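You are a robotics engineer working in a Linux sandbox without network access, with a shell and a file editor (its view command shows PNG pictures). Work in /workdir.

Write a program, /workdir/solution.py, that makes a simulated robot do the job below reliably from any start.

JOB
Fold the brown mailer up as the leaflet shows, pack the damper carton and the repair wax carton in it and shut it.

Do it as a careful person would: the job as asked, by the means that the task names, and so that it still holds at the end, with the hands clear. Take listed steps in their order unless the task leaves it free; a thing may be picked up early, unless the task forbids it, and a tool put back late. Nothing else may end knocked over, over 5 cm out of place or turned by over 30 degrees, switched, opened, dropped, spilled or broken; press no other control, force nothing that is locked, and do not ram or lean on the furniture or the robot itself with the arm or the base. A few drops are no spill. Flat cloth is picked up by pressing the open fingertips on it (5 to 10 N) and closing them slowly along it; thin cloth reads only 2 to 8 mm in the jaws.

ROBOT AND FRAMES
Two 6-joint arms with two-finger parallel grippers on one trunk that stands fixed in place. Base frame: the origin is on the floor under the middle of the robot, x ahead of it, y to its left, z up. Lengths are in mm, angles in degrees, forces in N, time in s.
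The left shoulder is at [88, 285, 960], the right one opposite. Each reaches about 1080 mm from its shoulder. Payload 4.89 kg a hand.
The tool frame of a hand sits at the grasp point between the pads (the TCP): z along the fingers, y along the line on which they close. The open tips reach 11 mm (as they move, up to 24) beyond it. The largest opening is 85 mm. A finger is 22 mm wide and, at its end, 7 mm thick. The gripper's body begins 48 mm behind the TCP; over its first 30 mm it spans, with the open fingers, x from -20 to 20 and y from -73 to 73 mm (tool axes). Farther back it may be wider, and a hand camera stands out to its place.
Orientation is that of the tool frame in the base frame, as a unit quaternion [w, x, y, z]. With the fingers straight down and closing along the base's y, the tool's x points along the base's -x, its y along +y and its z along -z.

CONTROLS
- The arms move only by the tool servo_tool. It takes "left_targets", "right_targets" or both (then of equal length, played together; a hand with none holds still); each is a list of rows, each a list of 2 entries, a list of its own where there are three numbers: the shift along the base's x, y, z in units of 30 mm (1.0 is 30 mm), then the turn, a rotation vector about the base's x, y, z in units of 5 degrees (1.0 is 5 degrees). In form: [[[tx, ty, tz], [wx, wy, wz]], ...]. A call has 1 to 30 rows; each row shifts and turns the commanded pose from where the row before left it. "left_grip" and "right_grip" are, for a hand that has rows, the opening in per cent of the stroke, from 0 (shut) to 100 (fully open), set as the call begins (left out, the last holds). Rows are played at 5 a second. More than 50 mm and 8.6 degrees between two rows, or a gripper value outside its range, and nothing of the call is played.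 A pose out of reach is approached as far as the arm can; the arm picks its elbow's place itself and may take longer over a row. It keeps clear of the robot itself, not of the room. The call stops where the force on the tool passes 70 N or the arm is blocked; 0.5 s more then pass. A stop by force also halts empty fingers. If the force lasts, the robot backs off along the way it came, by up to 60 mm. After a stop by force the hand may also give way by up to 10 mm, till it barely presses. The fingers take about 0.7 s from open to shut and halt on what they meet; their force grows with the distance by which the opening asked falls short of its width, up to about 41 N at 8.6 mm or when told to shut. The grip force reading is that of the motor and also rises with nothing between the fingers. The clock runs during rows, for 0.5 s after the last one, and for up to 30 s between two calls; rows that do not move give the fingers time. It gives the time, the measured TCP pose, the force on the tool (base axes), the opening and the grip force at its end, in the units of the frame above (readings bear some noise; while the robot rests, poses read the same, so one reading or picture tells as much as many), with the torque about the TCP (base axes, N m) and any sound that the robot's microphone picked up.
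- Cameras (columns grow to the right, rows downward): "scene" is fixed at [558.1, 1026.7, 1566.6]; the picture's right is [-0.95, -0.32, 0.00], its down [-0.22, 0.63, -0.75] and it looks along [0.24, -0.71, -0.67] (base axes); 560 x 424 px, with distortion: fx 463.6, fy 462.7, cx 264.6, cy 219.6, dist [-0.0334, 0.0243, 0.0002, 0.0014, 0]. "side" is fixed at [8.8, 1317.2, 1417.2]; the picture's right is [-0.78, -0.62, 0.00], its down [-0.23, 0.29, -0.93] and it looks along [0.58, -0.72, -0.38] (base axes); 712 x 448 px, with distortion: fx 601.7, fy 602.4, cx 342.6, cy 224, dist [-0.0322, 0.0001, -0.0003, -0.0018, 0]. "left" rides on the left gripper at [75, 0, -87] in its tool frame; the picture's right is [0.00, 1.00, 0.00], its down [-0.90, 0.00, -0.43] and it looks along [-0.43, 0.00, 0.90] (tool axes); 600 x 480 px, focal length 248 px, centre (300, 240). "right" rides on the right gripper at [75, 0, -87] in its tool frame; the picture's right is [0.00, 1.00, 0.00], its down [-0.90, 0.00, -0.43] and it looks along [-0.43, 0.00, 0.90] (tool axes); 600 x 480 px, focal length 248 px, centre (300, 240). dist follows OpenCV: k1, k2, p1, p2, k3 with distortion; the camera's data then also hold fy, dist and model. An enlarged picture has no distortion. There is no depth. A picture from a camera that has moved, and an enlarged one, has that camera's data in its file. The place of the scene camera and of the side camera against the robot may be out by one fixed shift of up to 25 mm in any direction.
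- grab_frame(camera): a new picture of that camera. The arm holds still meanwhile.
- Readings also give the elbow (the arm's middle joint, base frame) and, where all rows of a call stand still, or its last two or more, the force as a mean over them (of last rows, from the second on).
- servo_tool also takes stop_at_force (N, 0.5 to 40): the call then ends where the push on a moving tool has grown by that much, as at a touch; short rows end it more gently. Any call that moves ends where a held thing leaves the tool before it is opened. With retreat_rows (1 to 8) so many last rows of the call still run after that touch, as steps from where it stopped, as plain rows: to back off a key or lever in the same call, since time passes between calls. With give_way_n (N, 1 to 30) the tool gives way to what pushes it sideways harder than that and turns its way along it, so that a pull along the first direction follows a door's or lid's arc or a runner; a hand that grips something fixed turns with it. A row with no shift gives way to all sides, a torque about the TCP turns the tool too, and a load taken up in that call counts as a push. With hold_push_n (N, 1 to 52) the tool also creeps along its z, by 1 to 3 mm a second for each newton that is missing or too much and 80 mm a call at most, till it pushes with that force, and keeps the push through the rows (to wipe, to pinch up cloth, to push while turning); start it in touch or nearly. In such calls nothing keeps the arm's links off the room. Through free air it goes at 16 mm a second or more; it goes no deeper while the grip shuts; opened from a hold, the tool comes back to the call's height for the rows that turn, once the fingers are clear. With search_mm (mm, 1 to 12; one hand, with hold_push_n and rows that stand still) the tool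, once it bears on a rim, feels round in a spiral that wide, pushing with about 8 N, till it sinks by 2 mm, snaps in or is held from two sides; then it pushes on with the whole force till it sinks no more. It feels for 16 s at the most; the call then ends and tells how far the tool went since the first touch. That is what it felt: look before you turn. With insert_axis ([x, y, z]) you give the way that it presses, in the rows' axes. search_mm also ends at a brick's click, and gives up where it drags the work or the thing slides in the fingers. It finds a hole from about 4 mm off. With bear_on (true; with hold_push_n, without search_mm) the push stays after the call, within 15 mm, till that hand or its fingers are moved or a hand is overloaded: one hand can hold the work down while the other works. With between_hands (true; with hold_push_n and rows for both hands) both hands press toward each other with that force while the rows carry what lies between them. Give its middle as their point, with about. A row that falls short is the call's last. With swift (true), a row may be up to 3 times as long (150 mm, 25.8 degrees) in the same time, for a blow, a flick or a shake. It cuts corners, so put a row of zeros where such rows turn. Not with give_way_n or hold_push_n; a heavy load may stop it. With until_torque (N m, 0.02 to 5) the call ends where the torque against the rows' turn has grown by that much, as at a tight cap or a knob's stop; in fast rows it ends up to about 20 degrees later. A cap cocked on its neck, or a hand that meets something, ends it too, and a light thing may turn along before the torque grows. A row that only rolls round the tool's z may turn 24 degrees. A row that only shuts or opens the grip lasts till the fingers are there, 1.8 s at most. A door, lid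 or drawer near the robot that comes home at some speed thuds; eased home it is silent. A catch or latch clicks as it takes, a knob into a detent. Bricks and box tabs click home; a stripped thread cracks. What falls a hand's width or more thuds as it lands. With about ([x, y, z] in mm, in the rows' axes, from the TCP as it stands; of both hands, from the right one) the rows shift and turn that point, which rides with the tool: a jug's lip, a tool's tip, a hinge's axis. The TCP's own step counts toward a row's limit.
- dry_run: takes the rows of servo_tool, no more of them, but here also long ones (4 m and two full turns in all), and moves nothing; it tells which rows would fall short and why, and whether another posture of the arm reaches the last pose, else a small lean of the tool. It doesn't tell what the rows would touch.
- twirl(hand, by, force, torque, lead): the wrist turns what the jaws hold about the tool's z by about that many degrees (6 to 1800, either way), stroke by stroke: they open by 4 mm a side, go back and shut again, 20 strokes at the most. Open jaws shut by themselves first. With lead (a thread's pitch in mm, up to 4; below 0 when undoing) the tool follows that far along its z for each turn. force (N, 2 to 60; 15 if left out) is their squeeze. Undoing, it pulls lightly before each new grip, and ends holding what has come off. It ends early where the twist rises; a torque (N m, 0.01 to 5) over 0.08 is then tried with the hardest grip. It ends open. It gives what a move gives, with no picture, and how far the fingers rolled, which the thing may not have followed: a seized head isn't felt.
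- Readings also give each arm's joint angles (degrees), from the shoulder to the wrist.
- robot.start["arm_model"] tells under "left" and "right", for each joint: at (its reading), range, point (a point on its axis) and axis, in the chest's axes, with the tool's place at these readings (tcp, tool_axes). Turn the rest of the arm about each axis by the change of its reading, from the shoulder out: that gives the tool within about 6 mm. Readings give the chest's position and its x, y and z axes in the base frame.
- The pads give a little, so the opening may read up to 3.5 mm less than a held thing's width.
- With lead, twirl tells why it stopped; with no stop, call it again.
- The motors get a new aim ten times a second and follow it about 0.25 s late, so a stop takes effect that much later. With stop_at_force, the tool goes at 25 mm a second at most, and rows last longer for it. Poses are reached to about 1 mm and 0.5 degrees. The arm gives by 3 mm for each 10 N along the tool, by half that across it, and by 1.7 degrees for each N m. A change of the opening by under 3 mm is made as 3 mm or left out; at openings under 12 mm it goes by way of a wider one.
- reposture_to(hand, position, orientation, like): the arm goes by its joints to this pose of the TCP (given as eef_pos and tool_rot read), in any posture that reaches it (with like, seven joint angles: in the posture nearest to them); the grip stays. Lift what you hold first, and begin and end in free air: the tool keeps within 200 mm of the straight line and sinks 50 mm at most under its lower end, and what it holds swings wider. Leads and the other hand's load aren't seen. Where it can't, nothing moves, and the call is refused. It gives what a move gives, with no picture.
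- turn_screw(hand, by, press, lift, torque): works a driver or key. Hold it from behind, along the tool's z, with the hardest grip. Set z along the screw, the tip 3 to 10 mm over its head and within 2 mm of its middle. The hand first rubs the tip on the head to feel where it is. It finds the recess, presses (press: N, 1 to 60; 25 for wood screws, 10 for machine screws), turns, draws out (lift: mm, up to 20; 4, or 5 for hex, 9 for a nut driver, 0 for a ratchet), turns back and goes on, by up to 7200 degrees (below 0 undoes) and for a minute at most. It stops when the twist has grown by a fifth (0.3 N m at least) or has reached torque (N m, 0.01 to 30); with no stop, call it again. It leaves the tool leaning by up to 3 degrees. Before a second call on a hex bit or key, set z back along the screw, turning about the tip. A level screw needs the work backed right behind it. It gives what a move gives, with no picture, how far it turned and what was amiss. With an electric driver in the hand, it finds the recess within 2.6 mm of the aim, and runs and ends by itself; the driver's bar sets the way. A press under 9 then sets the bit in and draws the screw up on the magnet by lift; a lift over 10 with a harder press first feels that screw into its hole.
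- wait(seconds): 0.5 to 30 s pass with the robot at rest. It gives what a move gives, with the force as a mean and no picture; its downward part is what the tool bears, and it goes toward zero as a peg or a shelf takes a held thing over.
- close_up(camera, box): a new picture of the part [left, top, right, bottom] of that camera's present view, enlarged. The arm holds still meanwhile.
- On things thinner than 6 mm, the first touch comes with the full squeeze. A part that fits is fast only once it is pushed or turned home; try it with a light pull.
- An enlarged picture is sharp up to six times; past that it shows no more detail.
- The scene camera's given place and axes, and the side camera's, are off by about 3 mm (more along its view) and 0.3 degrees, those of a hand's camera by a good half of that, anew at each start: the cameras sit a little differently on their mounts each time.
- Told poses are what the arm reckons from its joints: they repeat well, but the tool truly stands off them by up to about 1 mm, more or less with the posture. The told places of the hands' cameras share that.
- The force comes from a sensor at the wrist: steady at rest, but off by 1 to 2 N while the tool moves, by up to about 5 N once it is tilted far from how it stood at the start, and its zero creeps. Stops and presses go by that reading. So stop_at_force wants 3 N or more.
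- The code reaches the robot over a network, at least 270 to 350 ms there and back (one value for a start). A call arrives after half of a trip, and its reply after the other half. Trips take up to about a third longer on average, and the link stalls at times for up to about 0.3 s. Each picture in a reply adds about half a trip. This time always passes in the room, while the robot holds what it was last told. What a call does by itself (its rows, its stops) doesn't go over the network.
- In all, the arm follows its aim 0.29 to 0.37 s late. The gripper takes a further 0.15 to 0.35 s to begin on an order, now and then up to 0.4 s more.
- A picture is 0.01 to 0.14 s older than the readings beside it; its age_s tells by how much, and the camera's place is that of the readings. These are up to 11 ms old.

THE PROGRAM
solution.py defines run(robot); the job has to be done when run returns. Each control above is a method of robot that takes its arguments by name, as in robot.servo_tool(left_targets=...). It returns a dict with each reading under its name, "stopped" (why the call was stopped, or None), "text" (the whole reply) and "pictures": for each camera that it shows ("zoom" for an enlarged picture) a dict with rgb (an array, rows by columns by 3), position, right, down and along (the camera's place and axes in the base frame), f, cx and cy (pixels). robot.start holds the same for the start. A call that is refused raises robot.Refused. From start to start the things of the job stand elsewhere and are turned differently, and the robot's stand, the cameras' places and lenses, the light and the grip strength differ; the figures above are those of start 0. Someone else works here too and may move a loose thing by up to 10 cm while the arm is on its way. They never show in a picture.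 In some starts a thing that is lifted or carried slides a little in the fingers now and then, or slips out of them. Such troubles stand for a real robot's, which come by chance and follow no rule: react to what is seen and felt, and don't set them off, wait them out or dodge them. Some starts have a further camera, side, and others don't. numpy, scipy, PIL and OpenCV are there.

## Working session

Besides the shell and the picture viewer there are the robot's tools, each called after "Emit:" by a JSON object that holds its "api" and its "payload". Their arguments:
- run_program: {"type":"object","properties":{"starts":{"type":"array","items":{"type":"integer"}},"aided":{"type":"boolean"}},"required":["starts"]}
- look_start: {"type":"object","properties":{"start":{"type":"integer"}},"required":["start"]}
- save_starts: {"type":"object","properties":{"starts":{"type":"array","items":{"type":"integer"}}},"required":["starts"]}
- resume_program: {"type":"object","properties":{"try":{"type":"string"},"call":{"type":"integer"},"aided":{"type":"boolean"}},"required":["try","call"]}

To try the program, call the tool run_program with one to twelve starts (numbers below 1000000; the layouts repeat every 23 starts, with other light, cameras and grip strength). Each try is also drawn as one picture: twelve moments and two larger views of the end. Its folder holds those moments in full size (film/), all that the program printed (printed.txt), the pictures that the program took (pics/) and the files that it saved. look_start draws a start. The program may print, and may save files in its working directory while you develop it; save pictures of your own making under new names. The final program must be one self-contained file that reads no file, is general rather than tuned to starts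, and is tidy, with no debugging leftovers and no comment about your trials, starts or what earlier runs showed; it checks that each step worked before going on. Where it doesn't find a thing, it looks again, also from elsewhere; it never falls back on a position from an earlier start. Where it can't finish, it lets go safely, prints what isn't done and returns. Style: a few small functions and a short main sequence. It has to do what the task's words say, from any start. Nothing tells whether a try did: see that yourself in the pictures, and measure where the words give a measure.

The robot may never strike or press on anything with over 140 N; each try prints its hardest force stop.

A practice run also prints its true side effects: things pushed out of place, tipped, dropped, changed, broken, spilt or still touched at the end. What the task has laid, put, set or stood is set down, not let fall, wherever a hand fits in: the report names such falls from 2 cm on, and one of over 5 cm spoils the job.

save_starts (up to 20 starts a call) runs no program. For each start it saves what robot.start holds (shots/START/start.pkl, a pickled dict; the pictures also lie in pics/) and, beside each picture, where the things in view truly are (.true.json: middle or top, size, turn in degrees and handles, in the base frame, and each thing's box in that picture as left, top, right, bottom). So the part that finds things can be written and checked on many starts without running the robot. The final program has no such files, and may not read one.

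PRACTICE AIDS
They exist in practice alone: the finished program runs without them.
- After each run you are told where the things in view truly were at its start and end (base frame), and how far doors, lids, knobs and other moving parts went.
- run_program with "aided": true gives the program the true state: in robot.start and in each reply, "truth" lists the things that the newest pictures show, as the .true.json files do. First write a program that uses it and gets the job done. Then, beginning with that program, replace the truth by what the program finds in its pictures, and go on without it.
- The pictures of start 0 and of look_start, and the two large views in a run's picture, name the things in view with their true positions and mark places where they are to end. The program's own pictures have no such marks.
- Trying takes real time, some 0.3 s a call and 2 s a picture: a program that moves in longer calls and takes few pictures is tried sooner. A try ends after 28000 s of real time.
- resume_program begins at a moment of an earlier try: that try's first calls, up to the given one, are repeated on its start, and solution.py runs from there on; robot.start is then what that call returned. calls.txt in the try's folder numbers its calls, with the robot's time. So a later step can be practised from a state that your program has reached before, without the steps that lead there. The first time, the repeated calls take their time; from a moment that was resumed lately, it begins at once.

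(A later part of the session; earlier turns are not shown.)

Emit:
{"api": "run_program", "payload": {"starts": [216,217,218,219,220,221,222,230,231,232,233,234], "aided": false}}

```text
start 216: the program ran to its end; ended at 820 s after 356 calls; force stops 0; side effects: none; picture: runs/067_start216/film.png
truly, at the start (base frame, mm): brown mailer middle [709.0, 235.0, 741.0], turned -90.0 degrees; damper carton middle [816.0, -109.0, 761.0], turned 84.0 degrees; brown mailer inside top [713.0, 235.0, 743.0], turned -90.0 degrees; repair wax carton middle [737.0, -101.0, 760.0], turned 84.0 degrees; brown mailer left front ear middle [622.0, 350.0, 741.0], turned to -0.0 degrees (shut 90.0, open 0.0); brown mailer front wall middle [621.0, 235.0, 741.0], turned to 0.0 degrees (shut 90.0, open 0.0); brown mailer left outer wall middle [708.0, 360.0, 741.0], turned to -0.0 degrees (shut 90.0, open 0.0); brown mailer left wall top middle [708.0, 395.0, 741.0], turned to 0.0 degrees (shut 90.0, open 0.0); brown mailer right front ear middle [622.0, 120.0, 741.0], turned to -0.0 degrees (shut 90.0, open 0.0); brown mailer left inner wall middle [708.0, 429.0, 741.0], turned to 0.0 degrees (shut 90.0, open 0.0); brown mailer right outer wall middle [709.0, 110.0, 741.0], turned to -0.0 degrees (shut 90.0, open 0.0); brown mailer left back ear middle [795.0, 350.0, 741.0], turned to 0.0 degrees (shut 90.0, open 0.0); brown mailer back wall middle [797.0, 235.0, 741.0], turned to -0.0 degrees (shut 90.0, open 0.0); brown mailer right wall top middle [709.0, 75.0, 741.0], turned to 0.0 degrees (shut 90.0, open 0.0); brown mailer right inner wall middle [709.0, 41.0, 741.0], turned to 0.0 degrees (shut 90.0, open 0.0); brown mailer right back ear middle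 [796.0, 120.0, 741.0], turned to 0.0 degrees (shut 90.0, open 0.0)
truly, at the end (base frame, mm): brown mailer middle [661.0, 201.0, 741.0], turned -89.0 degrees; damper carton middle [690.0, 200.0, 752.0], turned 92.0 degrees; brown mailer inside top [665.0, 201.0, 743.0], turned -89.0 degrees; repair wax carton middle [643.0, 198.0, 751.0], turned 91.0 degrees; brown mailer left wall top middle [660.0, 291.0, 805.0], turned to 80.8 degrees (shut 90.0, open 0.0); brown mailer right wall top middle [662.0, 111.0, 805.0], turned to 80.6 degrees (shut 90.0, open 0.0); brown mailer left lid wing middle [661.0, 282.0, 780.0], turned to 91.9 degrees (shut 90.0, open 0.0); brown mailer left outer wall middle [660.0, 294.0, 773.0], turned to 89.6 degrees (shut 90.0, open 0.0); brown mailer right lid wing middle [662.0, 120.0, 779.0], turned to 91.9 degrees (shut 90.0, open 0.0); brown mailer right outer wall middle [662.0, 107.0, 773.0], turned to 89.6 degrees (shut 90.0, open 0.0); brown mailer left inner wall middle [660.0, 287.0, 775.0], turned to 98.5 degrees (shut 90.0, open 0.0); brown mailer left front ear middle [628.0, 291.0, 772.0], turned to 89.5 degrees (shut 90.0, open 0.0); brown mailer right inner wall middle [662.0, 114.0, 775.0], turned to 98.7 degrees (shut 90.0, open 0.0); brown mailer right front ear middle [630.0, 110.0, 772.0], turned to 89.5 degrees (shut 90.0, open 0.0); brown mailer left back ear middle [691.0, 291.0, 771.0], turned to 89.5 degrees (shut 90.0, open 0.0); brown mailer right back ear middle [693.0, 111.0, 771.0], turned to 89.5 degrees (shut 90.0, open 0.0)
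truly, parts that move: brown mailer left front ear turns from 90 (shut) to 0 (open) degrees: -0 at the start, -28.1 to 116 on the way, 89.5 at the end; brown mailer front wall turns from 90 (shut) to 0 (open) degrees: 0 at the start, -11 to 147.3 on the way, 89.3 at the end; brown mailer left outer wall turns from 90 (shut) to 0 (open) degrees: -0 at the start, -0 to 90.2 on the way, 89.6 at the end; brown mailer left wall top turns from 90 (shut) to 0 (open) degrees: 0 at the start, 0 to 98.8 on the way, 80.8 at the end; brown mailer right front ear turns from 90 (shut) to 0 (open) degrees: -0 at the start, -28.1 to 116 on the way, 89.5 at the end; brown mailer left inner wall turns from 90 (shut) to 0 (open) degrees: 0 at the start, 0 to 108.2 on the way, 98.5 at the end; brown mailer right outer wall turns from 90 (shut) to 0 (open) degrees: -0 at the start, -0 to 90.4 on the way, 89.6 at the end; brown mailer left back ear turns from 90 (shut) to 0 (open) degrees: 0 at the start, -75.7 to 117.9 on the way, 89.5 at the end

start 217: the program ran to its end; ended at 820 s after 347 calls; force stops 0; side effects: none; picture: runs/067_start217/film.png
truly, at the start (base frame, mm): brown mailer middle [759.0, 68.0, 741.0], turned -76.0 degrees; damper carton middle [779.0, -310.0, 761.0], turned 54.0 degrees; brown mailer inside top [763.0, 69.0, 743.0], turned -76.0 degrees; repair wax carton middle [714.0, -263.0, 760.0], turned 54.0 degrees; spares board middle [753.0, -291.0, 746.0], turned 54.0 degrees; brown mailer left front ear middle [647.0, 159.0, 741.0], turned to -0.0 degrees (shut 90.0, open 0.0); brown mailer left inner wall middle [712.0, 256.0, 741.0], turned to 0.0 degrees (shut 90.0, open 0.0); brown mailer left wall top middle [720.0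, 223.0, 741.0], turned to 0.0 degrees (shut 90.0, open 0.0); brown mailer left outer wall middle [729.0, 189.0, 741.0], turned to -0.0 degrees (shut 90.0, open 0.0); brown mailer front wall middle [674.0, 47.0, 741.0], turned to 0.0 degrees (shut 90.0, open 0.0); brown mailer left back ear middle [815.0, 201.0, 741.0], turned to 0.0 degrees (shut 90.0, open 0.0); brown mailer right inner wall middle [806.0, -120.0, 741.0], turned to 0.0 degrees (shut 90.0, open 0.0); brown mailer right front ear middle [703.0, -65.0, 741.0], turned to -0.0 degrees (shut 90.0, open 0.0); brown mailer right wall top middle [798.0, -87.0, 741.0], turned to 0.0 degrees (shut 90.0, open 0.0); brown mailer back wall middle [845.0, 89.0, 741.0], turned to -0.0 degrees (shut 90.0, open 0.0); brown mailer left lid wing middle [903.0, 212.0, 741.0], turned to 0.0 degrees (shut 90.0, open 0.0)
truly, at the end (base frame, mm): brown mailer middle [715.0, 179.0, 741.0], turned -90.0 degrees; damper carton middle [745.0, 179.0, 752.0], turned 90.0 degrees; brown mailer inside top [719.0, 179.0, 743.0], turned -90.0 degrees; repair wax carton middle [696.0, 178.0, 751.0], turned 91.0 degrees; brown mailer right wall top middle [715.0, 89.0, 805.0], turned to 80.5 degrees (shut 90.0, open 0.0); brown mailer left wall top middle [714.0, 270.0, 805.0], turned to 80.9 degrees (shut 90.0, open 0.0); brown mailer right lid wing middle [715.0, 98.0, 780.0], turned to 91.7 degrees (shut 90.0, open 0.0); brown mailer right outer wall middle [715.0, 86.0, 773.0], turned to 89.6 degrees (shut 90.0, open 0.0); brown mailer left lid wing middle [715.0, 261.0, 780.0], turned to 91.7 degrees (shut 90.0, open 0.0); brown mailer right inner wall middle [715.0, 93.0, 775.0], turned to 98.8 degrees (shut 90.0, open 0.0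); brown mailer left outer wall middle [714.0, 273.0, 773.0], turned to 89.6 degrees (shut 90.0, open 0.0); brown mailer right front ear middle [683.0, 89.0, 772.0], turned to 89.5 degrees (shut 90.0, open 0.0); brown mailer left inner wall middle [714.0, 266.0, 775.0], turned to 98.3 degrees (shut 90.0, open 0.0); brown mailer left front ear middle [682.0, 269.0, 772.0], turned to 89.5 degrees (shut 90.0, open 0.0); brown mailer right back ear middle [746.0, 89.0, 771.0], turned to 89.5 degrees (shut 90.0, open 0.0); brown mailer left back ear middle [745.0, 270.0, 771.0], turned to 89.5 degrees (shut 90.0, open 0.0)
truly, parts that move: brown mailer left front ear turns from 90 (shut) to 0 (open) degrees: -0 at the start, -32.8 to 116.4 on the way, 89.5 at the end; brown mailer left inner wall turns from 90 (shut) to 0 (open) degrees: 0 at the start, 0 to 107 on the way, 98.3 at the end; brown mailer left wall top turns from 90 (shut) to 0 (open) degrees: 0 at the start, 0 to 99.1 on the way, 80.9 at the end; brown mailer left outer wall turns from 90 (shut) to 0 (open) degrees: -0 at the start, -0 to 90.4 on the way, 89.6 at the end; brown mailer front wall turns from 90 (shut) to 0 (open) degrees: 0 at the start, -10.5 to 148.4 on the way, 89.2 at the end; brown mailer left back ear turns from 90 (shut) to 0 (open) degrees: 0 at the start, -77 to 121.7 on the way, 89.5 at the end; brown mailer right inner wall turns from 90 (shut) to 0 (open) degrees: 0 at the start, 0 to 109 on the way, 98.8 at the end; brown mailer right front ear turns from 90 (shut) to 0 (open) degrees: -0 at the start, -32.8 to 118.7 on the way, 89.5 at the end

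start 218: the program ran to its end; ended at 812 s after 354 calls; force stops 0; side effects: none; picture: runs/067_start218/film.png
truly, at the start (base frame, mm): brown mailer middle [787.0, 192.0, 741.0], turned -72.0 degrees; damper carton middle [763.0, -160.0, 761.0], turned -80.0 degrees; brown mailer inside top [791.0, 193.0, 743.0], turned -72.0 degrees; repair wax carton middle [841.0, -145.0, 760.0], turned -80.0 degrees; brown mailer left wall top middle [738.0, 344.0, 741.0], turned to 0.0 degrees (shut 90.0, open 0.0); brown mailer left outer wall middle [749.0, 311.0, 741.0], turned to -0.0 degrees (shut 90.0, open 0.0); brown mailer left inner wall middle [727.0, 377.0, 741.0], turned to 0.0 degrees (shut 90.0, open 0.0); brown mailer left front ear middle [669.0, 274.0, 741.0], turned to -0.0 degrees (shut 90.0, open 0.0); brown mailer left back ear middle [834.0, 328.0, 741.0], turned to 0.0 degrees (shut 90.0, open 0.0); brown mailer front wall middle [704.0, 165.0, 741.0], turned to 0.0 degrees (shut 90.0, open 0.0); brown mailer back wall middle [871.0, 219.0, 741.0], turned to -0.0 degrees (shut 90.0, open 0.0); brown mailer left lid wing middle [921.0, 346.0, 741.0], turned to 0.0 degrees (shut 90.0, open 0.0); brown mailer lid middle [953.0, 246.0, 741.0], turned to -0.0 degrees (shut 90.0, open 0.0); brown mailer right front ear middle [740.0, 56.0, 741.0], turned to -0.0 degrees (shut 90.0, open 0.0); brown mailer right outer wall middle [826.0, 73.0, 741.0], turned to -0.0 degrees (shut 90.0, open 0.0); spares board middle [794.0, -154.0, 746.0], turned -80.0 degrees
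truly, at the end (base frame, mm): brown mailer middle [715.0, 191.0, 741.0], turned -89.0 degrees; damper carton middle [744.0, 190.0, 752.0], turned -91.0 degrees; brown mailer inside top [719.0, 191.0, 743.0], turned -89.0 degrees; repair wax carton middle [697.0, 187.0, 751.0], turned -88.0 degrees; brown mailer left wall top middle [713.0, 281.0, 805.0], turned to 81.2 degrees (shut 90.0, open 0.0); brown mailer right wall top middle [716.0, 100.0, 805.0], turned to 80.5 degrees (shut 90.0, open 0.0); brown mailer left lid wing middle [714.0, 272.0, 779.0], turned to 91.7 degrees (shut 90.0, open 0.0); brown mailer right lid wing middle [717.0, 109.0, 779.0], turned to 90.7 degrees (shut 90.0, open 0.0); brown mailer left outer wall middle [713.0, 284.0, 773.0], turned to 89.6 degrees (shut 90.0, open 0.0); brown mailer right outer wall middle [716.0, 97.0, 773.0], turned to 89.6 degrees (shut 90.0, open 0.0); brown mailer left inner wall middle [713.0, 277.0, 775.0], turned to 98.0 degrees (shut 90.0, open 0.0); brown mailer right front ear middle [684.0, 100.0, 772.0], turned to 89.5 degrees (shut 90.0, open 0.0); brown mailer right inner wall middle [716.0, 104.0, 775.0], turned to 98.7 degrees (shut 90.0, open 0.0); brown mailer left front ear middle [682.0, 280.0, 772.0], turned to 89.5 degrees (shut 90.0, open 0.0); brown mailer left back ear middle [744.0, 281.0, 771.0], turned to 89.5 degrees (shut 90.0, open 0.0); brown mailer right back ear middle [747.0, 101.0, 771.0], turned to 89.5 degrees (shut 90.0, open 0.0)
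truly, parts that move: brown mailer left wall top turns from 90 (shut) to 0 (open) degrees: 0 at the start, 0 to 98.9 on the way, 81.2 at the end; brown mailer left outer wall turns from 90 (shut) to 0 (open) degrees: -0 at the start, -0 to 90.4 on the way, 89.6 at the end; brown mailer left inner wall turns from 90 (shut) to 0 (open) degrees: 0 at the start, 0 to 108.8 on the way, 98 at the end; brown mailer left front ear turns from 90 (shut) to 0 (open) degrees: -0 at the start, -37.6 to 117.6 on the way, 89.5 at the end; brown mailer left back ear turns from 90 (shut) to 0 (open) degrees: 0 at the start, -75.6 to 118.1 on the way, 89.5 at the end; brown mailer front wall turns from 90 (shut) to 0 (open) degrees: 0 at the start, -12.3 to 149.4 on the way, 89.3 at the end; brown mailer back wall turns from 90 (shut) to 0 (open) degrees: -0 at the start, -0.6 to 161.2 on the way, 91.1 at the end; brown mailer left lid wing turns from 90 (shut) to 0 (open) degrees: 0 at the start, 0 to 159 on the way, 91.7 at the end
A snag, trying to pack the repair wax carton: stopped in row 4 (right hand): the held thing left the tool; the commanded pose is now the measured one

start 219: the program ran to its end; ended at 847 s after 357 calls; force stops 0; side effects: none; picture: runs/067_start219/film.png
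truly, at the start (base frame, mm): brown mailer middle [732.0, 288.0, 741.0], turned -94.0 degrees; damper carton middle [756.0, -120.0, 761.0], turned -32.0 degrees; brown mailer inside top [736.0, 288.0, 743.0], turned -94.0 degrees; repair wax carton middle [798.0, -52.0, 760.0], turned -32.0 degrees; brown mailer left front ear middle [654.0, 409.0, 741.0], turned to -0.0 degrees (shut 90.0, open 0.0); brown mailer left wall top middle [744.0, 447.0, 741.0], turned to 0.0 degrees (shut 90.0, open 0.0); brown mailer left inner wall middle [746.0, 482.0, 741.0], turned to 0.0 degrees (shut 90.0, open 0.0); brown mailer left outer wall middle [741.0, 413.0, 741.0], turned to -0.0 degrees (shut 90.0, open 0.0); brown mailer front wall middle [644.0, 295.0, 741.0], turned to -0.0 degrees (shut 90.0, open 0.0); brown mailer left back ear middle [827.0, 396.0, 741.0], turned to 0.0 degrees (shut 90.0, open 0.0); brown mailer back wall middle [820.0, 281.0, 741.0], turned to -0.0 degrees (shut 90.0, open 0.0); brown mailer right front ear middle [637.0, 180.0, 741.0], turned to -0.0 degrees (shut 90.0, open 0.0); brown mailer left lid wing middle [914.0, 380.0, 741.0], turned to 0.0 degrees (shut 90.0, open 0.0); brown mailer right outer wall middle [722.0, 163.0, 741.0], turned to -0.0 degrees (shut 90.0, open 0.0); brown mailer lid middle [906.0, 275.0, 741.0], turned to -0.0 degrees (shut 90.0, open 0.0); brown mailer right wall top middle [720.0, 129.0, 741.0], turned to 0.0 degrees (shut 90.0, open 0.0)
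truly, at the end (base frame, mm): brown mailer middle [712.0, 191.0, 741.0], turned -90.0 degrees; damper carton middle [742.0, 191.0, 752.0], turned -90.0 degrees; brown mailer inside top [716.0, 191.0, 743.0], turned -90.0 degrees; repair wax carton middle [695.0, 189.0, 751.0], turned -89.0 degrees; brown mailer left wall top middle [712.0, 281.0, 805.0], turned to 80.5 degrees (shut 90.0, open 0.0); brown mailer right wall top middle [712.0, 101.0, 805.0], turned to 81.2 degrees (shut 90.0, open 0.0); brown mailer left lid wing middle [712.0, 272.0, 779.0], turned to 91.3 degrees (shut 90.0, open 0.0); brown mailer left outer wall middle [712.0, 284.0, 773.0], turned to 89.6 degrees (shut 90.0, open 0.0); brown mailer right lid wing middle [713.0, 109.0, 779.0], turned to 91.0 degrees (shut 90.0, open 0.0); brown mailer right outer wall middle [712.0, 97.0, 773.0], turned to 89.6 degrees (shut 90.0, open 0.0); brown mailer left inner wall middle [712.0, 277.0, 775.0], turned to 98.7 degrees (shut 90.0, open 0.0); brown mailer left front ear middle [680.0, 281.0, 772.0], turned to 89.5 degrees (shut 90.0, open 0.0); brown mailer right inner wall middle [712.0, 104.0, 775.0], turned to 98.0 degrees (shut 90.0, open 0.0); brown mailer right front ear middle [680.0, 101.0, 772.0], turned to 89.5 degrees (shut 90.0, open 0.0); brown mailer left back ear middle [742.0, 281.0, 771.0], turned to 89.5 degrees (shut 90.0, open 0.0); brown mailer right back ear middle [743.0, 101.0, 771.0], turned to 89.5 degrees (shut 90.0, open 0.0)
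truly, parts that move: brown mailer left front ear turns from 90 (shut) to 0 (open) degrees: -0 at the start, -31.6 to 116.4 on the way, 89.5 at the end; brown mailer left wall top turns from 90 (shut) to 0 (open) degrees: 0 at the start, 0 to 98.8 on the way, 80.5 at the end; brown mailer left inner wall turns from 90 (shut) to 0 (open) degrees: 0 at the start, 0 to 109 on the way, 98.7 at the end; brown mailer left outer wall turns from 90 (shut) to 0 (open) degrees: -0 at the start, -0 to 90.2 on the way, 89.6 at the end; brown mailer front wall turns from 90 (shut) to 0 (open) degrees: -0 at the start, -11.2 to 148.1 on the way, 89.3 at the end; brown mailer left back ear turns from 90 (shut) to 0 (open) degrees: 0 at the start, -76.2 to 119.4 on the way, 89.5 at the end; brown mailer back wall turns from 90 (shut) to 0 (open) degrees: -0 at the start, -0.4 to 161.1 on the way, 91.1 at the end; brown mailer right front ear turns from 90 (shut) to 0 (open) degrees: -0 at the start, -31.6 to 114.2 on the way, 89.5 at the end

start 220: the program ran to its end; ended at 799 s after 343 calls; force stops 0; side effects: none; picture: runs/067_start220/film.png
truly, at the start (base frame, mm): brown mailer middle [729.0, 207.0, 741.0], turned -86.0 degrees; damper carton middle [871.0, -185.0, 761.0], turned 66.0 degrees; brown mailer inside top [733.0, 207.0, 743.0], turned -86.0 degrees; repair wax carton middle [798.0, -152.0, 760.0], turned 66.0 degrees; brown mailer front wall middle [642.0, 201.0, 741.0], turned to -0.0 degrees (shut 90.0, open 0.0); brown mailer left front ear middle [636.0, 316.0, 741.0], turned to -0.0 degrees (shut 90.0, open 0.0); brown mailer left outer wall middle [721.0, 331.0, 741.0], turned to -0.0 degrees (shut 90.0, open 0.0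); brown mailer left wall top middle [719.0, 366.0, 741.0], turned to 0.0 degrees (shut 90.0, open 0.0); brown mailer right front ear middle [650.0, 86.0, 741.0], turned to -0.0 degrees (shut 90.0, open 0.0); brown mailer left inner wall middle [717.0, 400.0, 741.0], turned to 0.0 degrees (shut 90.0, open 0.0); brown mailer right outer wall middle [737.0, 82.0, 741.0], turned to -0.0 degrees (shut 90.0, open 0.0); brown mailer back wall middle [817.0, 212.0, 741.0], turned to -0.0 degrees (shut 90.0, open 0.0); brown mailer left back ear middle [809.0, 327.0, 741.0], turned to 0.0 degrees (shut 90.0, open 0.0); brown mailer right wall top middle [740.0, 47.0, 741.0], turned to 0.0 degrees (shut 90.0, open 0.0); brown mailer right back ear middle [823.0, 97.0, 741.0], turned to 0.0 degrees (shut 90.0, open 0.0); brown mailer right inner wall middle [742.0, 13.0, 741.0], turned to 0.0 degrees (shut 90.0, open 0.0)
truly, at the end (base frame, mm): brown mailer middle [713.0, 184.0, 741.0], turned -90.0 degrees; damper carton middle [744.0, 183.0, 752.0], turned 90.0 degrees; brown mailer inside top [717.0, 184.0, 743.0], turned -90.0 degrees; repair wax carton middle [696.0, 182.0, 751.0], turned 91.0 degrees; brown mailer right wall top middle [714.0, 94.0, 805.0], turned to 80.5 degrees (shut 90.0, open 0.0); brown mailer left wall top middle [713.0, 274.0, 805.0], turned to 80.6 degrees (shut 90.0, open 0.0); brown mailer right lid wing middle [715.0, 102.0, 779.0], turned to 90.8 degrees (shut 90.0, open 0.0); brown mailer right outer wall middle [714.0, 91.0, 773.0], turned to 89.6 degrees (shut 90.0, open 0.0); brown mailer left lid wing middle [714.0, 265.0, 779.0], turned to 91.5 degrees (shut 90.0, open 0.0); brown mailer left outer wall middle [713.0, 278.0, 773.0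], turned to 89.6 degrees (shut 90.0, open 0.0); brown mailer right inner wall middle [714.0, 98.0, 775.0], turned to 98.7 degrees (shut 90.0, open 0.0); brown mailer right front ear middle [682.0, 94.0, 772.0], turned to 89.5 degrees (shut 90.0, open 0.0); brown mailer left inner wall middle [713.0, 270.0, 775.0], turned to 98.6 degrees (shut 90.0, open 0.0); brown mailer left front ear middle [681.0, 274.0, 772.0], turned to 89.5 degrees (shut 90.0, open 0.0); brown mailer right back ear middle [745.0, 94.0, 771.0], turned to 89.5 degrees (shut 90.0, open 0.0); brown mailer left back ear middle [744.0, 274.0, 771.0], turned to 89.5 degrees (shut 90.0, open 0.0)
truly, parts that move: brown mailer front wall turns from 90 (shut) to 0 (open) degrees: -0 at the start, -11.1 to 150.7 on the way, 89.4 at the end; brown mailer left front ear turns from 90 (shut) to 0 (open) degrees: -0 at the start, -42.1 to 123.8 on the way, 89.5 at the end; brown mailer left outer wall turns from 90 (shut) to 0 (open) degrees: -0 at the start, -0 to 90.1 on the way, 89.6 at the end; brown mailer left wall top turns from 90 (shut) to 0 (open) degrees: 0 at the start, 0 to 98.9 on the way, 80.6 at the end; brown mailer right front ear turns from 90 (shut) to 0 (open) degrees: -0 at the start, -42.1 to 115.9 on the way, 89.5 at the end; brown mailer left inner wall turns from 90 (shut) to 0 (open) degrees: 0 at the start, 0 to 108 on the way, 98.6 at the end; brown mailer right outer wall turns from 90 (shut) to 0 (open) degrees: -0 at the start, -0 to 90.4 on the way, 89.6 at the end; brown mailer back wall turns from 90 (shut) to 0 (open) degrees: -0 at the start, -0.5 to 160.8 on the way, 91 at the end

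start 221: the program ran to its end; ended at 819 s after 348 calls; force stops 0; side effects: none; picture: runs/067_start221/film.png
truly, at the start (base frame, mm): brown mailer middle [751.0, 13.0, 741.0], turned -69.0 degrees; damper carton middle [786.0, -311.0, 761.0], turned -176.0 degrees; brown mailer inside top [755.0, 14.0, 743.0], turned -69.0 degrees; repair wax carton middle [792.0, -391.0, 760.0], turned -176.0 degrees; brown mailer left front ear middle [630.0, 90.0, 741.0], turned to -0.0 degrees (shut 90.0, open 0.0); brown mailer left wall top middle [695.0, 162.0, 741.0], turned to 0.0 degrees (shut 90.0, open 0.0); brown mailer left inner wall middle [683.0, 194.0, 741.0], turned to 0.0 degrees (shut 90.0, open 0.0); brown mailer left outer wall middle [707.0, 130.0, 741.0], turned to -0.0 degrees (shut 90.0, open 0.0); spares board middle [789.0, -343.0, 746.0], turned -176.0 degrees; brown mailer front wall middle [669.0, -18.0, 741.0], turned to 0.0 degrees (shut 90.0, open 0.0); brown mailer right front ear middle [711.0, -125.0, 741.0], turned to -0.0 degrees (shut 90.0, open 0.0); brown mailer left back ear middle [792.0, 151.0, 741.0], turned to 0.0 degrees (shut 90.0, open 0.0); brown mailer right inner wall middle [820.0, -169.0, 741.0], turned to 0.0 degrees (shut 90.0, open 0.0); brown mailer right wall top middle [808.0, -137.0, 741.0], turned to 0.0 degrees (shut 90.0, open 0.0); brown mailer right outer wall middle [795.0, -104.0, 741.0], turned to -0.0 degrees (shut 90.0, open 0.0); brown mailer back wall middle [834.0, 44.0, 741.0], turned to -0.0 degrees (shut 90.0, open 0.0)
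truly, at the end (base frame, mm): brown mailer middle [664.0, 180.0, 741.0], turned -90.0 degrees; damper carton middle [694.0, 180.0, 752.0], turned -91.0 degrees; brown mailer inside top [668.0, 180.0, 743.0], turned -90.0 degrees; repair wax carton middle [646.0, 177.0, 751.0], turned -90.0 degrees; brown mailer left wall top middle [664.0, 270.0, 805.0], turned to 83.8 degrees (shut 90.0, open 0.0); brown mailer right wall top middle [665.0, 90.0, 805.0], turned to 80.8 degrees (shut 90.0, open 0.0); brown mailer left lid wing middle [665.0, 262.0, 779.0], turned to 90.6 degrees (shut 90.0, open 0.0); brown mailer left outer wall middle [664.0, 274.0, 773.0], turned to 89.6 degrees (shut 90.0, open 0.0); brown mailer right lid wing middle [665.0, 98.0, 779.0], turned to 89.1 degrees (shut 90.0, open 0.0); brown mailer right outer wall middle [665.0, 87.0, 773.0], turned to 89.6 degrees (shut 90.0, open 0.0); brown mailer left inner wall middle [664.0, 266.0, 774.0], turned to 95.5 degrees (shut 90.0, open 0.0); brown mailer left front ear middle [632.0, 270.0, 772.0], turned to 89.5 degrees (shut 90.0, open 0.0); brown mailer right inner wall middle [665.0, 94.0, 775.0], turned to 98.4 degrees (shut 90.0, open 0.0); brown mailer right front ear middle [633.0, 90.0, 772.0], turned to 89.5 degrees (shut 90.0, open 0.0); brown mailer left back ear middle [695.0, 270.0, 771.0], turned to 89.5 degrees (shut 90.0, open 0.0); brown mailer right back ear middle [695.0, 90.0, 771.0], turned to 89.5 degrees (shut 90.0, open 0.0)
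truly, parts that move: brown mailer left front ear turns from 90 (shut) to 0 (open) degrees: -0 at the start, -47.7 to 117 on the way, 89.5 at the end; brown mailer left wall top turns from 90 (shut) to 0 (open) degrees: 0 at the start, 0 to 99 on the way, 83.8 at the end; brown mailer left inner wall turns from 90 (shut) to 0 (open) degrees: 0 at the start, 0 to 108.1 on the way, 95.5 at the end; brown mailer left outer wall turns from 90 (shut) to 0 (open) degrees: -0 at the start, -0 to 90.3 on the way, 89.6 at the end; brown mailer front wall turns from 90 (shut) to 0 (open) degrees: 0 at the start, -10.1 to 152 on the way, 89.2 at the end; brown mailer right front ear turns from 90 (shut) to 0 (open) degrees: -0 at the start, -47.7 to 116.6 on the way, 89.5 at the end; brown mailer left back ear turns from 90 (shut) to 0 (open) degrees: 0 at the start, -76.8 to 121.1 on the way, 89.5 at the end; brown mailer right inner wall turns from 90 (shut) to 0 (open) degrees: 0 at the start, 0 to 109.3 on the way, 98.4 at the end

start 222: the program ran to its end; ended at 822 s after 344 calls; force stops 0; side effects: none; picture: runs/067_start222/film.png
truly, at the start (base frame, mm): brown mailer middle [769.0, 134.0, 741.0], turned -64.0 degrees; damper carton middle [803.0, -259.0, 761.0], turned -17.0 degrees; brown mailer inside top [773.0, 135.0, 743.0], turned -64.0 degrees; repair wax carton middle [826.0, -182.0, 760.0], turned -17.0 degrees; spares board middle [812.0, -228.0, 746.0], turned -17.0 degrees; brown mailer left front ear middle [641.0, 198.0, 741.0], turned to -0.0 degrees (shut 90.0, open 0.0); brown mailer left outer wall middle [714.0, 246.0, 741.0], turned to -0.0 degrees (shut 90.0, open 0.0); brown mailer left wall top middle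 [699.0, 277.0, 741.0], turned to 0.0 degrees (shut 90.0, open 0.0); brown mailer front wall middle [691.0, 95.0, 741.0], turned to 0.0 degrees (shut 90.0, open 0.0); brown mailer left inner wall middle [683.0, 307.0, 741.0], turned to 0.0 degrees (shut 90.0, open 0.0); brown mailer left back ear middle [796.0, 275.0, 741.0], turned to 0.0 degrees (shut 90.0, open 0.0); brown mailer back wall middle [848.0, 173.0, 741.0], turned to -0.0 degrees (shut 90.0, open 0.0); brown mailer right front ear middle [743.0, -8.0, 741.0], turned to -0.0 degrees (shut 90.0, open 0.0); brown mailer right outer wall middle [825.0, 21.0, 741.0], turned to -0.0 degrees (shut 90.0, open 0.0); brown mailer right inner wall middle [856.0, -40.0, 741.0], turned to 0.0 degrees (shut 90.0, open 0.0); brown mailer left lid wing middle [879.0, 305.0, 741.0], turned to 0.0 degrees (shut 90.0, open 0.0)
truly, at the end (base frame, mm): brown mailer middle [715.0, 179.0, 741.0], turned -90.0 degrees; damper carton middle [746.0, 179.0, 752.0], turned 90.0 degrees; brown mailer inside top [719.0, 179.0, 743.0], turned -90.0 degrees; repair wax carton middle [695.0, 179.0, 751.0], turned 90.0 degrees; brown mailer right wall top middle [715.0, 89.0, 805.0], turned to 80.7 degrees (shut 90.0, open 0.0); brown mailer left wall top middle [716.0, 270.0, 805.0], turned to 80.5 degrees (shut 90.0, open 0.0); brown mailer right lid wing middle [715.0, 98.0, 779.0], turned to 92.1 degrees (shut 90.0, open 0.0); brown mailer left lid wing middle [717.0, 261.0, 779.0], turned to 90.9 degrees (shut 90.0, open 0.0); brown mailer right outer wall middle [715.0, 86.0, 773.0], turned to 89.6 degrees (shut 90.0, open 0.0); brown mailer left outer wall middle [716.0, 273.0, 773.0], turned to 89.6 degrees (shut 90.0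, open 0.0); brown mailer right inner wall middle [715.0, 93.0, 775.0], turned to 98.6 degrees (shut 90.0, open 0.0); brown mailer right front ear middle [683.0, 90.0, 772.0], turned to 89.5 degrees (shut 90.0, open 0.0); brown mailer left inner wall middle [716.0, 266.0, 775.0], turned to 98.7 degrees (shut 90.0, open 0.0); brown mailer left front ear middle [684.0, 270.0, 772.0], turned to 89.5 degrees (shut 90.0, open 0.0); brown mailer right back ear middle [745.0, 89.0, 771.0], turned to 89.5 degrees (shut 90.0, open 0.0); brown mailer left back ear middle [747.0, 269.0, 771.0], turned to 89.5 degrees (shut 90.0, open 0.0)
truly, parts that move: brown mailer left front ear turns from 90 (shut) to 0 (open) degrees: -0 at the start, -48.5 to 116.9 on the way, 89.5 at the end; brown mailer left outer wall turns from 90 (shut) to 0 (open) degrees: -0 at the start, -0 to 90.3 on the way, 89.6 at the end; brown mailer left wall top turns from 90 (shut) to 0 (open) degrees: 0 at the start, 0 to 99.1 on the way, 80.5 at the end; brown mailer front wall turns from 90 (shut) to 0 (open) degrees: 0 at the start, -10.8 to 152.5 on the way, 89.2 at the end; brown mailer left inner wall turns from 90 (shut) to 0 (open) degrees: 0 at the start, 0 to 108.6 on the way, 98.7 at the end; brown mailer left back ear turns from 90 (shut) to 0 (open) degrees: 0 at the start, -75.9 to 121.1 on the way, 89.5 at the end; brown mailer back wall turns from 90 (shut) to 0 (open) degrees: -0 at the start, -0.4 to 161.2 on the way, 91.1 at the end; brown mailer right front ear turns from 90 (shut) to 0 (open) degrees: -0 at the start, -48.5 to 117 on the way, 89.5 at the end

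start 230: the program ran to its end; ended at 810 s after 343 calls; force stops 0; side effects: none; picture: runs/067_start230/film.png
truly, at the start (base frame, mm): brown mailer middle [696.0, 297.0, 741.0], turned -98.0 degrees; damper carton middle [871.0, -158.0, 761.0], turned 136.0 degrees; brown mailer inside top [700.0, 296.0, 743.0], turned -98.0 degrees; repair wax carton middle [816.0, -216.0, 760.0], turned 136.0 degrees; brown mailer front wall middle [610.0, 310.0, 741.0], turned to 0.0 degrees (shut 90.0, open 0.0); brown mailer left front ear middle [627.0, 423.0, 741.0], turned to -0.0 degrees (shut 90.0, open 0.0); brown mailer right front ear middle [594.0, 196.0, 741.0], turned to -0.0 degrees (shut 90.0, open 0.0); brown mailer left outer wall middle [714.0, 421.0, 741.0], turned to -0.0 degrees (shut 90.0, open 0.0); brown mailer right outer wall middle [678.0, 173.0, 741.0], turned to -0.0 degrees (shut 90.0, open 0.0); brown mailer left wall top middle [720.0, 455.0, 741.0], turned to 0.0 degrees (shut 90.0, open 0.0); brown mailer right wall top middle [673.0, 139.0, 741.0], turned to 0.0 degrees (shut 90.0, open 0.0); brown mailer left inner wall middle [724.0, 489.0, 741.0], turned to 0.0 degrees (shut 90.0, open 0.0); brown mailer back wall middle [784.0, 284.0, 741.0], turned to -0.0 degrees (shut 90.0, open 0.0); brown mailer right inner wall middle [668.0, 105.0, 741.0], turned to 0.0 degrees (shut 90.0, open 0.0); brown mailer left back ear middle [799.0, 398.0, 741.0], turned to 0.0 degrees (shut 90.0, open 0.0); brown mailer right back ear middle [766.0, 171.0, 741.0], turned to 0.0 degrees (shut 90.0, open 0.0)
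truly, at the end (base frame, mm): brown mailer middle [664.0, 180.0, 741.0], turned -90.0 degrees; damper carton middle [694.0, 179.0, 752.0], turned -89.0 degrees; brown mailer inside top [668.0, 180.0, 743.0], turned -90.0 degrees; repair wax carton middle [646.0, 180.0, 751.0], turned 91.0 degrees; brown mailer right wall top middle [665.0, 90.0, 805.0], turned to 82.8 degrees (shut 90.0, open 0.0); brown mailer left wall top middle [663.0, 270.0, 805.0], turned to 80.6 degrees (shut 90.0, open 0.0); brown mailer right lid wing middle [665.0, 99.0, 780.0], turned to 91.6 degrees (shut 90.0, open 0.0); brown mailer right outer wall middle [665.0, 87.0, 773.0], turned to 89.6 degrees (shut 90.0, open 0.0); brown mailer left lid wing middle [664.0, 262.0, 780.0], turned to 91.3 degrees (shut 90.0, open 0.0); brown mailer right front ear middle [633.0, 90.0, 772.0], turned to 89.5 degrees (shut 90.0, open 0.0); brown mailer right inner wall middle [665.0, 94.0, 774.0], turned to 96.5 degrees (shut 90.0, open 0.0); brown mailer left outer wall middle [663.0, 274.0, 773.0], turned to 89.6 degrees (shut 90.0, open 0.0); brown mailer left inner wall middle [663.0, 267.0, 775.0], turned to 98.6 degrees (shut 90.0, open 0.0); brown mailer left front ear middle [631.0, 270.0, 772.0], turned to 89.5 degrees (shut 90.0, open 0.0); brown mailer right back ear middle [696.0, 90.0, 771.0], turned to 89.5 degrees (shut 90.0, open 0.0); brown mailer left back ear middle [694.0, 270.0, 771.0], turned to 89.5 degrees (shut 90.0, open 0.0)
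truly, parts that move: brown mailer front wall turns from 90 (shut) to 0 (open) degrees: 0 at the start, -11.9 to 149.4 on the way, 89.3 at the end; brown mailer left front ear turns from 90 (shut) to 0 (open) degrees: -0 at the start, -37.2 to 114.9 on the way, 89.5 at the end; brown mailer right front ear turns from 90 (shut) to 0 (open) degrees: -0 at the start, -37.2 to 117.2 on the way, 89.5 at the end; brown mailer left outer wall turns from 90 (shut) to 0 (open) degrees: -0 at the start, -0 to 90.3 on the way, 89.6 at the end; brown mailer right outer wall turns from 90 (shut) to 0 (open) degrees: -0 at the start, -0 to 90.4 on the way, 89.6 at the end; brown mailer left wall top turns from 90 (shut) to 0 (open) degrees: 0 at the start, 0 to 99 on the way, 80.6 at the end; brown mailer right wall top turns from 90 (shut) to 0 (open) degrees: 0 at the start, 0 to 99.3 on the way, 82.8 at the end; brown mailer left inner wall turns from 90 (shut) to 0 (open) degrees: 0 at the start, 0 to 108.2 on the way, 98.6 at the end

start 231: the program ran to its end; ended at 839 s after 358 calls; force stops 0; side effects: none; picture: runs/067_start231/film.png
truly, at the start (base frame, mm): brown mailer middle [758.0, 210.0, 741.0], turned -114.0 degrees; damper carton middle [665.0, -166.0, 761.0], turned -60.0 degrees; brown mailer inside top [762.0, 208.0, 743.0], turned -114.0 degrees; repair wax carton middle [734.0, -126.0, 760.0], turned -60.0 degrees; brown mailer left front ear middle [726.0, 350.0, 741.0], turned to -0.0 degrees (shut 90.0, open 0.0); brown mailer front wall middle [678.0, 246.0, 741.0], turned to 0.0 degrees (shut 90.0, open 0.0); spares board middle [693.0, -150.0, 746.0], turned -60.0 degrees; brown mailer left outer wall middle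 [809.0, 324.0, 741.0], turned to -0.0 degrees (shut 90.0, open 0.0); brown mailer left wall top middle [824.0, 356.0, 741.0], turned to 0.0 degrees (shut 90.0, open 0.0); brown mailer left inner wall middle [838.0, 387.0, 741.0], turned to 0.0 degrees (shut 90.0, open 0.0); brown mailer right front ear middle [632.0, 140.0, 741.0], turned to -0.0 degrees (shut 90.0, open 0.0); brown mailer right inner wall middle [679.0, 33.0, 741.0], turned to 0.0 degrees (shut 90.0, open 0.0); brown mailer left back ear middle [884.0, 280.0, 741.0], turned to 0.0 degrees (shut 90.0, open 0.0); brown mailer right outer wall middle [707.0, 96.0, 741.0], turned to -0.0 degrees (shut 90.0, open 0.0); brown mailer back wall middle [839.0, 174.0, 741.0], turned to -0.0 degrees (shut 90.0, open 0.0); brown mailer right wall top middle [693.0, 64.0, 741.0], turned to 0.0 degrees (shut 90.0, open 0.0)
truly, at the end (base frame, mm): brown mailer middle [665.0, 181.0, 741.0], turned -91.0 degrees; damper carton middle [695.0, 182.0, 752.0], turned -91.0 degrees; brown mailer inside top [669.0, 181.0, 743.0], turned -91.0 degrees; repair wax carton middle [645.0, 177.0, 751.0], turned -90.0 degrees; brown mailer left wall top middle [666.0, 271.0, 805.0], turned to 81.0 degrees (shut 90.0, open 0.0); brown mailer right wall top middle [664.0, 91.0, 805.0], turned to 80.7 degrees (shut 90.0, open 0.0); brown mailer left lid wing middle [666.0, 263.0, 780.0], turned to 91.6 degrees (shut 90.0, open 0.0); brown mailer right lid wing middle [664.0, 100.0, 780.0], turned to 91.3 degrees (shut 90.0, open 0.0); brown mailer left outer wall middle [666.0, 275.0, 773.0], turned to 89.6 degrees (shut 90.0, open 0.0); brown mailer right outer wall middle [664.0, 88.0, 773.0], turned to 89.6 degrees (shut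 90.0, open 0.0); brown mailer left inner wall middle [666.0, 268.0, 775.0], turned to 98.3 degrees (shut 90.0, open 0.0); brown mailer left front ear middle [634.0, 272.0, 772.0], turned to 89.5 degrees (shut 90.0, open 0.0); brown mailer right inner wall middle [664.0, 95.0, 775.0], turned to 98.5 degrees (shut 90.0, open 0.0); brown mailer right front ear middle [632.0, 91.0, 772.0], turned to 89.5 degrees (shut 90.0, open 0.0); brown mailer left back ear middle [696.0, 271.0, 771.0], turned to 89.5 degrees (shut 90.0, open 0.0); brown mailer right back ear middle [695.0, 91.0, 771.0], turned to 89.5 degrees (shut 90.0, open 0.0)
truly, parts that move: brown mailer left front ear turns from 90 (shut) to 0 (open) degrees: -0 at the start, -35.5 to 115.7 on the way, 89.5 at the end; brown mailer front wall turns from 90 (shut) to 0 (open) degrees: 0 at the start, -12 to 149 on the way, 89.2 at the end; brown mailer left outer wall turns from 90 (shut) to 0 (open) degrees: -0 at the start, -0 to 90.4 on the way, 89.6 at the end; brown mailer left wall top turns from 90 (shut) to 0 (open) degrees: 0 at the start, 0 to 99 on the way, 81 at the end; brown mailer left inner wall turns from 90 (shut) to 0 (open) degrees: 0 at the start, 0 to 109.9 on the way, 98.3 at the end; brown mailer right front ear turns from 90 (shut) to 0 (open) degrees: -0 at the start, -35.5 to 119.8 on the way, 89.5 at the end; brown mailer right inner wall turns from 90 (shut) to 0 (open) degrees: 0 at the start, 0 to 106.9 on the way, 98.5 at the end; brown mailer left back ear turns from 90 (shut) to 0 (open) degrees: 0 at the start, -76.7 to 119.8 on the way, 89.5 at the end

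start 232: the program ran to its end; ended at 820 s after 348 calls; force stops 0; side effects: none; picture: runs/067_start232/film.png
truly, at the start (base frame, mm): brown mailer middle [752.0, 47.0, 741.0], turned -77.0 degrees; damper carton middle [800.0, -305.0, 761.0], turned 87.0 degrees; brown mailer inside top [756.0, 48.0, 743.0], turned -77.0 degrees; repair wax carton middle [720.0, -300.0, 760.0], turned 87.0 degrees; brown mailer left front ear middle [641.0, 139.0, 741.0], turned to -0.0 degrees (shut 90.0, open 0.0); brown mailer left inner wall middle [708.0, 236.0, 741.0], turned to 0.0 degrees (shut 90.0, open 0.0); brown mailer left wall top middle [715.0, 202.0, 741.0], turned to 0.0 degrees (shut 90.0, open 0.0); brown mailer left outer wall middle [723.0, 168.0, 741.0], turned to -0.0 degrees (shut 90.0, open 0.0); brown mailer front wall middle [667.0, 26.0, 741.0], turned to 0.0 degrees (shut 90.0, open 0.0); spares board middle [768.0, -303.0, 746.0], turned 87.0 degrees; brown mailer left back ear middle [810.0, 178.0, 741.0], turned to 0.0 degrees (shut 90.0, open 0.0); brown mailer right front ear middle [694.0, -85.0, 741.0], turned to -0.0 degrees (shut 90.0, open 0.0); brown mailer right inner wall middle [797.0, -142.0, 741.0], turned to 0.0 degrees (shut 90.0, open 0.0); brown mailer back wall middle [838.0, 67.0, 741.0], turned to -0.0 degrees (shut 90.0, open 0.0); brown mailer right wall top middle [789.0, -109.0, 741.0], turned to 0.0 degrees (shut 90.0, open 0.0); brown mailer right outer wall middle [781.0, -75.0, 741.0], turned to -0.0 degrees (shut 90.0, open 0.0)
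truly, at the end (base frame, mm): brown mailer middle [712.0, 180.0, 741.0], turned -90.0 degrees; damper carton middle [742.0, 180.0, 752.0], turned 90.0 degrees; brown mailer inside top [716.0, 180.0, 743.0], turned -90.0 degrees; repair wax carton middle [694.0, 178.0, 751.0], turned 91.0 degrees; brown mailer left wall top middle [712.0, 270.0, 805.0], turned to 81.0 degrees (shut 90.0, open 0.0); brown mailer right wall top middle [713.0, 90.0, 805.0], turned to 80.5 degrees (shut 90.0, open 0.0); brown mailer left lid wing middle [713.0, 261.0, 779.0], turned to 91.9 degrees (shut 90.0, open 0.0); brown mailer right lid wing middle [714.0, 98.0, 779.0], turned to 90.8 degrees (shut 90.0, open 0.0); brown mailer left outer wall middle [712.0, 273.0, 773.0], turned to 89.6 degrees (shut 90.0, open 0.0); brown mailer right outer wall middle [713.0, 86.0, 773.0], turned to 89.6 degrees (shut 90.0, open 0.0); brown mailer left inner wall middle [712.0, 266.0, 775.0], turned to 98.3 degrees (shut 90.0, open 0.0); brown mailer right inner wall middle [713.0, 93.0, 775.0], turned to 98.8 degrees (shut 90.0, open 0.0); brown mailer right front ear middle [681.0, 90.0, 772.0], turned to 89.5 degrees (shut 90.0, open 0.0); brown mailer left front ear middle [680.0, 270.0, 772.0], turned to 89.5 degrees (shut 90.0, open 0.0); brown mailer left back ear middle [743.0, 270.0, 771.0], turned to 89.5 degrees (shut 90.0, open 0.0); brown mailer right back ear middle [744.0, 90.0, 771.0], turned to 89.5 degrees (shut 90.0, open 0.0)
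truly, parts that move: brown mailer left front ear turns from 90 (shut) to 0 (open) degrees: -0 at the start, -45.1 to 118.6 on the way, 89.5 at the end; brown mailer left inner wall turns from 90 (shut) to 0 (open) degrees: 0 at the start, 0 to 108.2 on the way, 98.3 at the end; brown mailer left wall top turns from 90 (shut) to 0 (open) degrees: 0 at the start, 0 to 99.2 on the way, 81 at the end; brown mailer left outer wall turns from 90 (shut) to 0 (open) degrees: -0 at the start, -0 to 90.3 on the way, 89.6 at the end; brown mailer front wall turns from 90 (shut) to 0 (open) degrees: 0 at the start, -10.3 to 151.6 on the way, 89.2 at the end; brown mailer left back ear turns from 90 (shut) to 0 (open) degrees: 0 at the start, -76.9 to 122.6 on the way, 89.5 at the end; brown mailer right front ear turns from 90 (shut) to 0 (open) degrees: -0 at the start, -45.1 to 115.9 on the way, 89.5 at the end; brown mailer right inner wall turns from 90 (shut) to 0 (open) degrees: 0 at the start, 0 to 109.4 on the way, 98.8 at the end

start 233: the program ran to its end; ended at 832 s after 356 calls; force stops 0; side effects: none; picture: runs/067_start233/film.png
truly, at the start (base frame, mm): brown mailer middle [700.0, 196.0, 741.0], turned -80.0 degrees; damper carton middle [794.0, -120.0, 761.0], turned -151.0 degrees; brown mailer inside top [703.0, 196.0, 743.0], turned -80.0 degrees; repair wax carton middle [833.0, -190.0, 760.0], turned -151.0 degrees; brown mailer left wall top middle [671.0, 353.0, 741.0], turned to 0.0 degrees (shut 90.0, open 0.0); brown mailer left inner wall middle [665.0, 387.0, 741.0], turned to 0.0 degrees (shut 90.0, open 0.0); brown mailer left front ear middle [594.0, 293.0, 741.0], turned to -0.0 degrees (shut 90.0, open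 0.0); brown mailer left outer wall middle [677.0, 319.0, 741.0], turned to -0.0 degrees (shut 90.0, open 0.0); brown mailer left back ear middle [764.0, 324.0, 741.0], turned to 0.0 degrees (shut 90.0, open 0.0); brown mailer front wall middle [613.0, 180.0, 741.0], turned to 0.0 degrees (shut 90.0, open 0.0); brown mailer back wall middle [786.0, 211.0, 741.0], turned to -0.0 degrees (shut 90.0, open 0.0); brown mailer left lid wing middle [853.0, 330.0, 741.0], turned to 0.0 degrees (shut 90.0, open 0.0); spares board middle [810.0, -148.0, 746.0], turned -151.0 degrees; brown mailer lid middle [871.0, 227.0, 741.0], turned to -0.0 degrees (shut 90.0, open 0.0); brown mailer right front ear middle [635.0, 67.0, 741.0], turned to -0.0 degrees (shut 90.0, open 0.0); brown mailer right outer wall middle [722.0, 73.0, 741.0], turned to -0.0 degrees (shut 90.0, open 0.0)
truly, at the end (base frame, mm): brown mailer middle [663.0, 179.0, 741.0], turned -90.0 degrees; damper carton middle [691.0, 179.0, 752.0], turned -93.0 degrees; brown mailer inside top [667.0, 179.0, 743.0], turned -90.0 degrees; repair wax carton middle [646.0, 175.0, 751.0], turned -90.0 degrees; brown mailer right wall top middle [663.0, 89.0, 805.0], turned to 80.4 degrees (shut 90.0, open 0.0); brown mailer left wall top middle [663.0, 269.0, 805.0], turned to 80.6 degrees (shut 90.0, open 0.0); brown mailer right lid wing middle [664.0, 98.0, 780.0], turned to 92.0 degrees (shut 90.0, open 0.0); brown mailer right outer wall middle [663.0, 86.0, 773.0], turned to 89.6 degrees (shut 90.0, open 0.0); brown mailer left lid wing middle [664.0, 260.0, 780.0], turned to 92.4 degrees (shut 90.0, open 0.0); brown mailer left outer wall middle [663.0, 273.0, 773.0], turned to 89.6 degrees (shut 90.0, open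 0.0); brown mailer right inner wall middle [663.0, 93.0, 775.0], turned to 98.8 degrees (shut 90.0, open 0.0); brown mailer right front ear middle [631.0, 89.0, 772.0], turned to 89.5 degrees (shut 90.0, open 0.0); brown mailer left inner wall middle [663.0, 265.0, 775.0], turned to 98.6 degrees (shut 90.0, open 0.0); brown mailer left front ear middle [631.0, 269.0, 772.0], turned to 89.5 degrees (shut 90.0, open 0.0); brown mailer right back ear middle [694.0, 89.0, 771.0], turned to 89.5 degrees (shut 90.0, open 0.0); brown mailer left back ear middle [694.0, 269.0, 771.0], turned to 89.5 degrees (shut 90.0, open 0.0)
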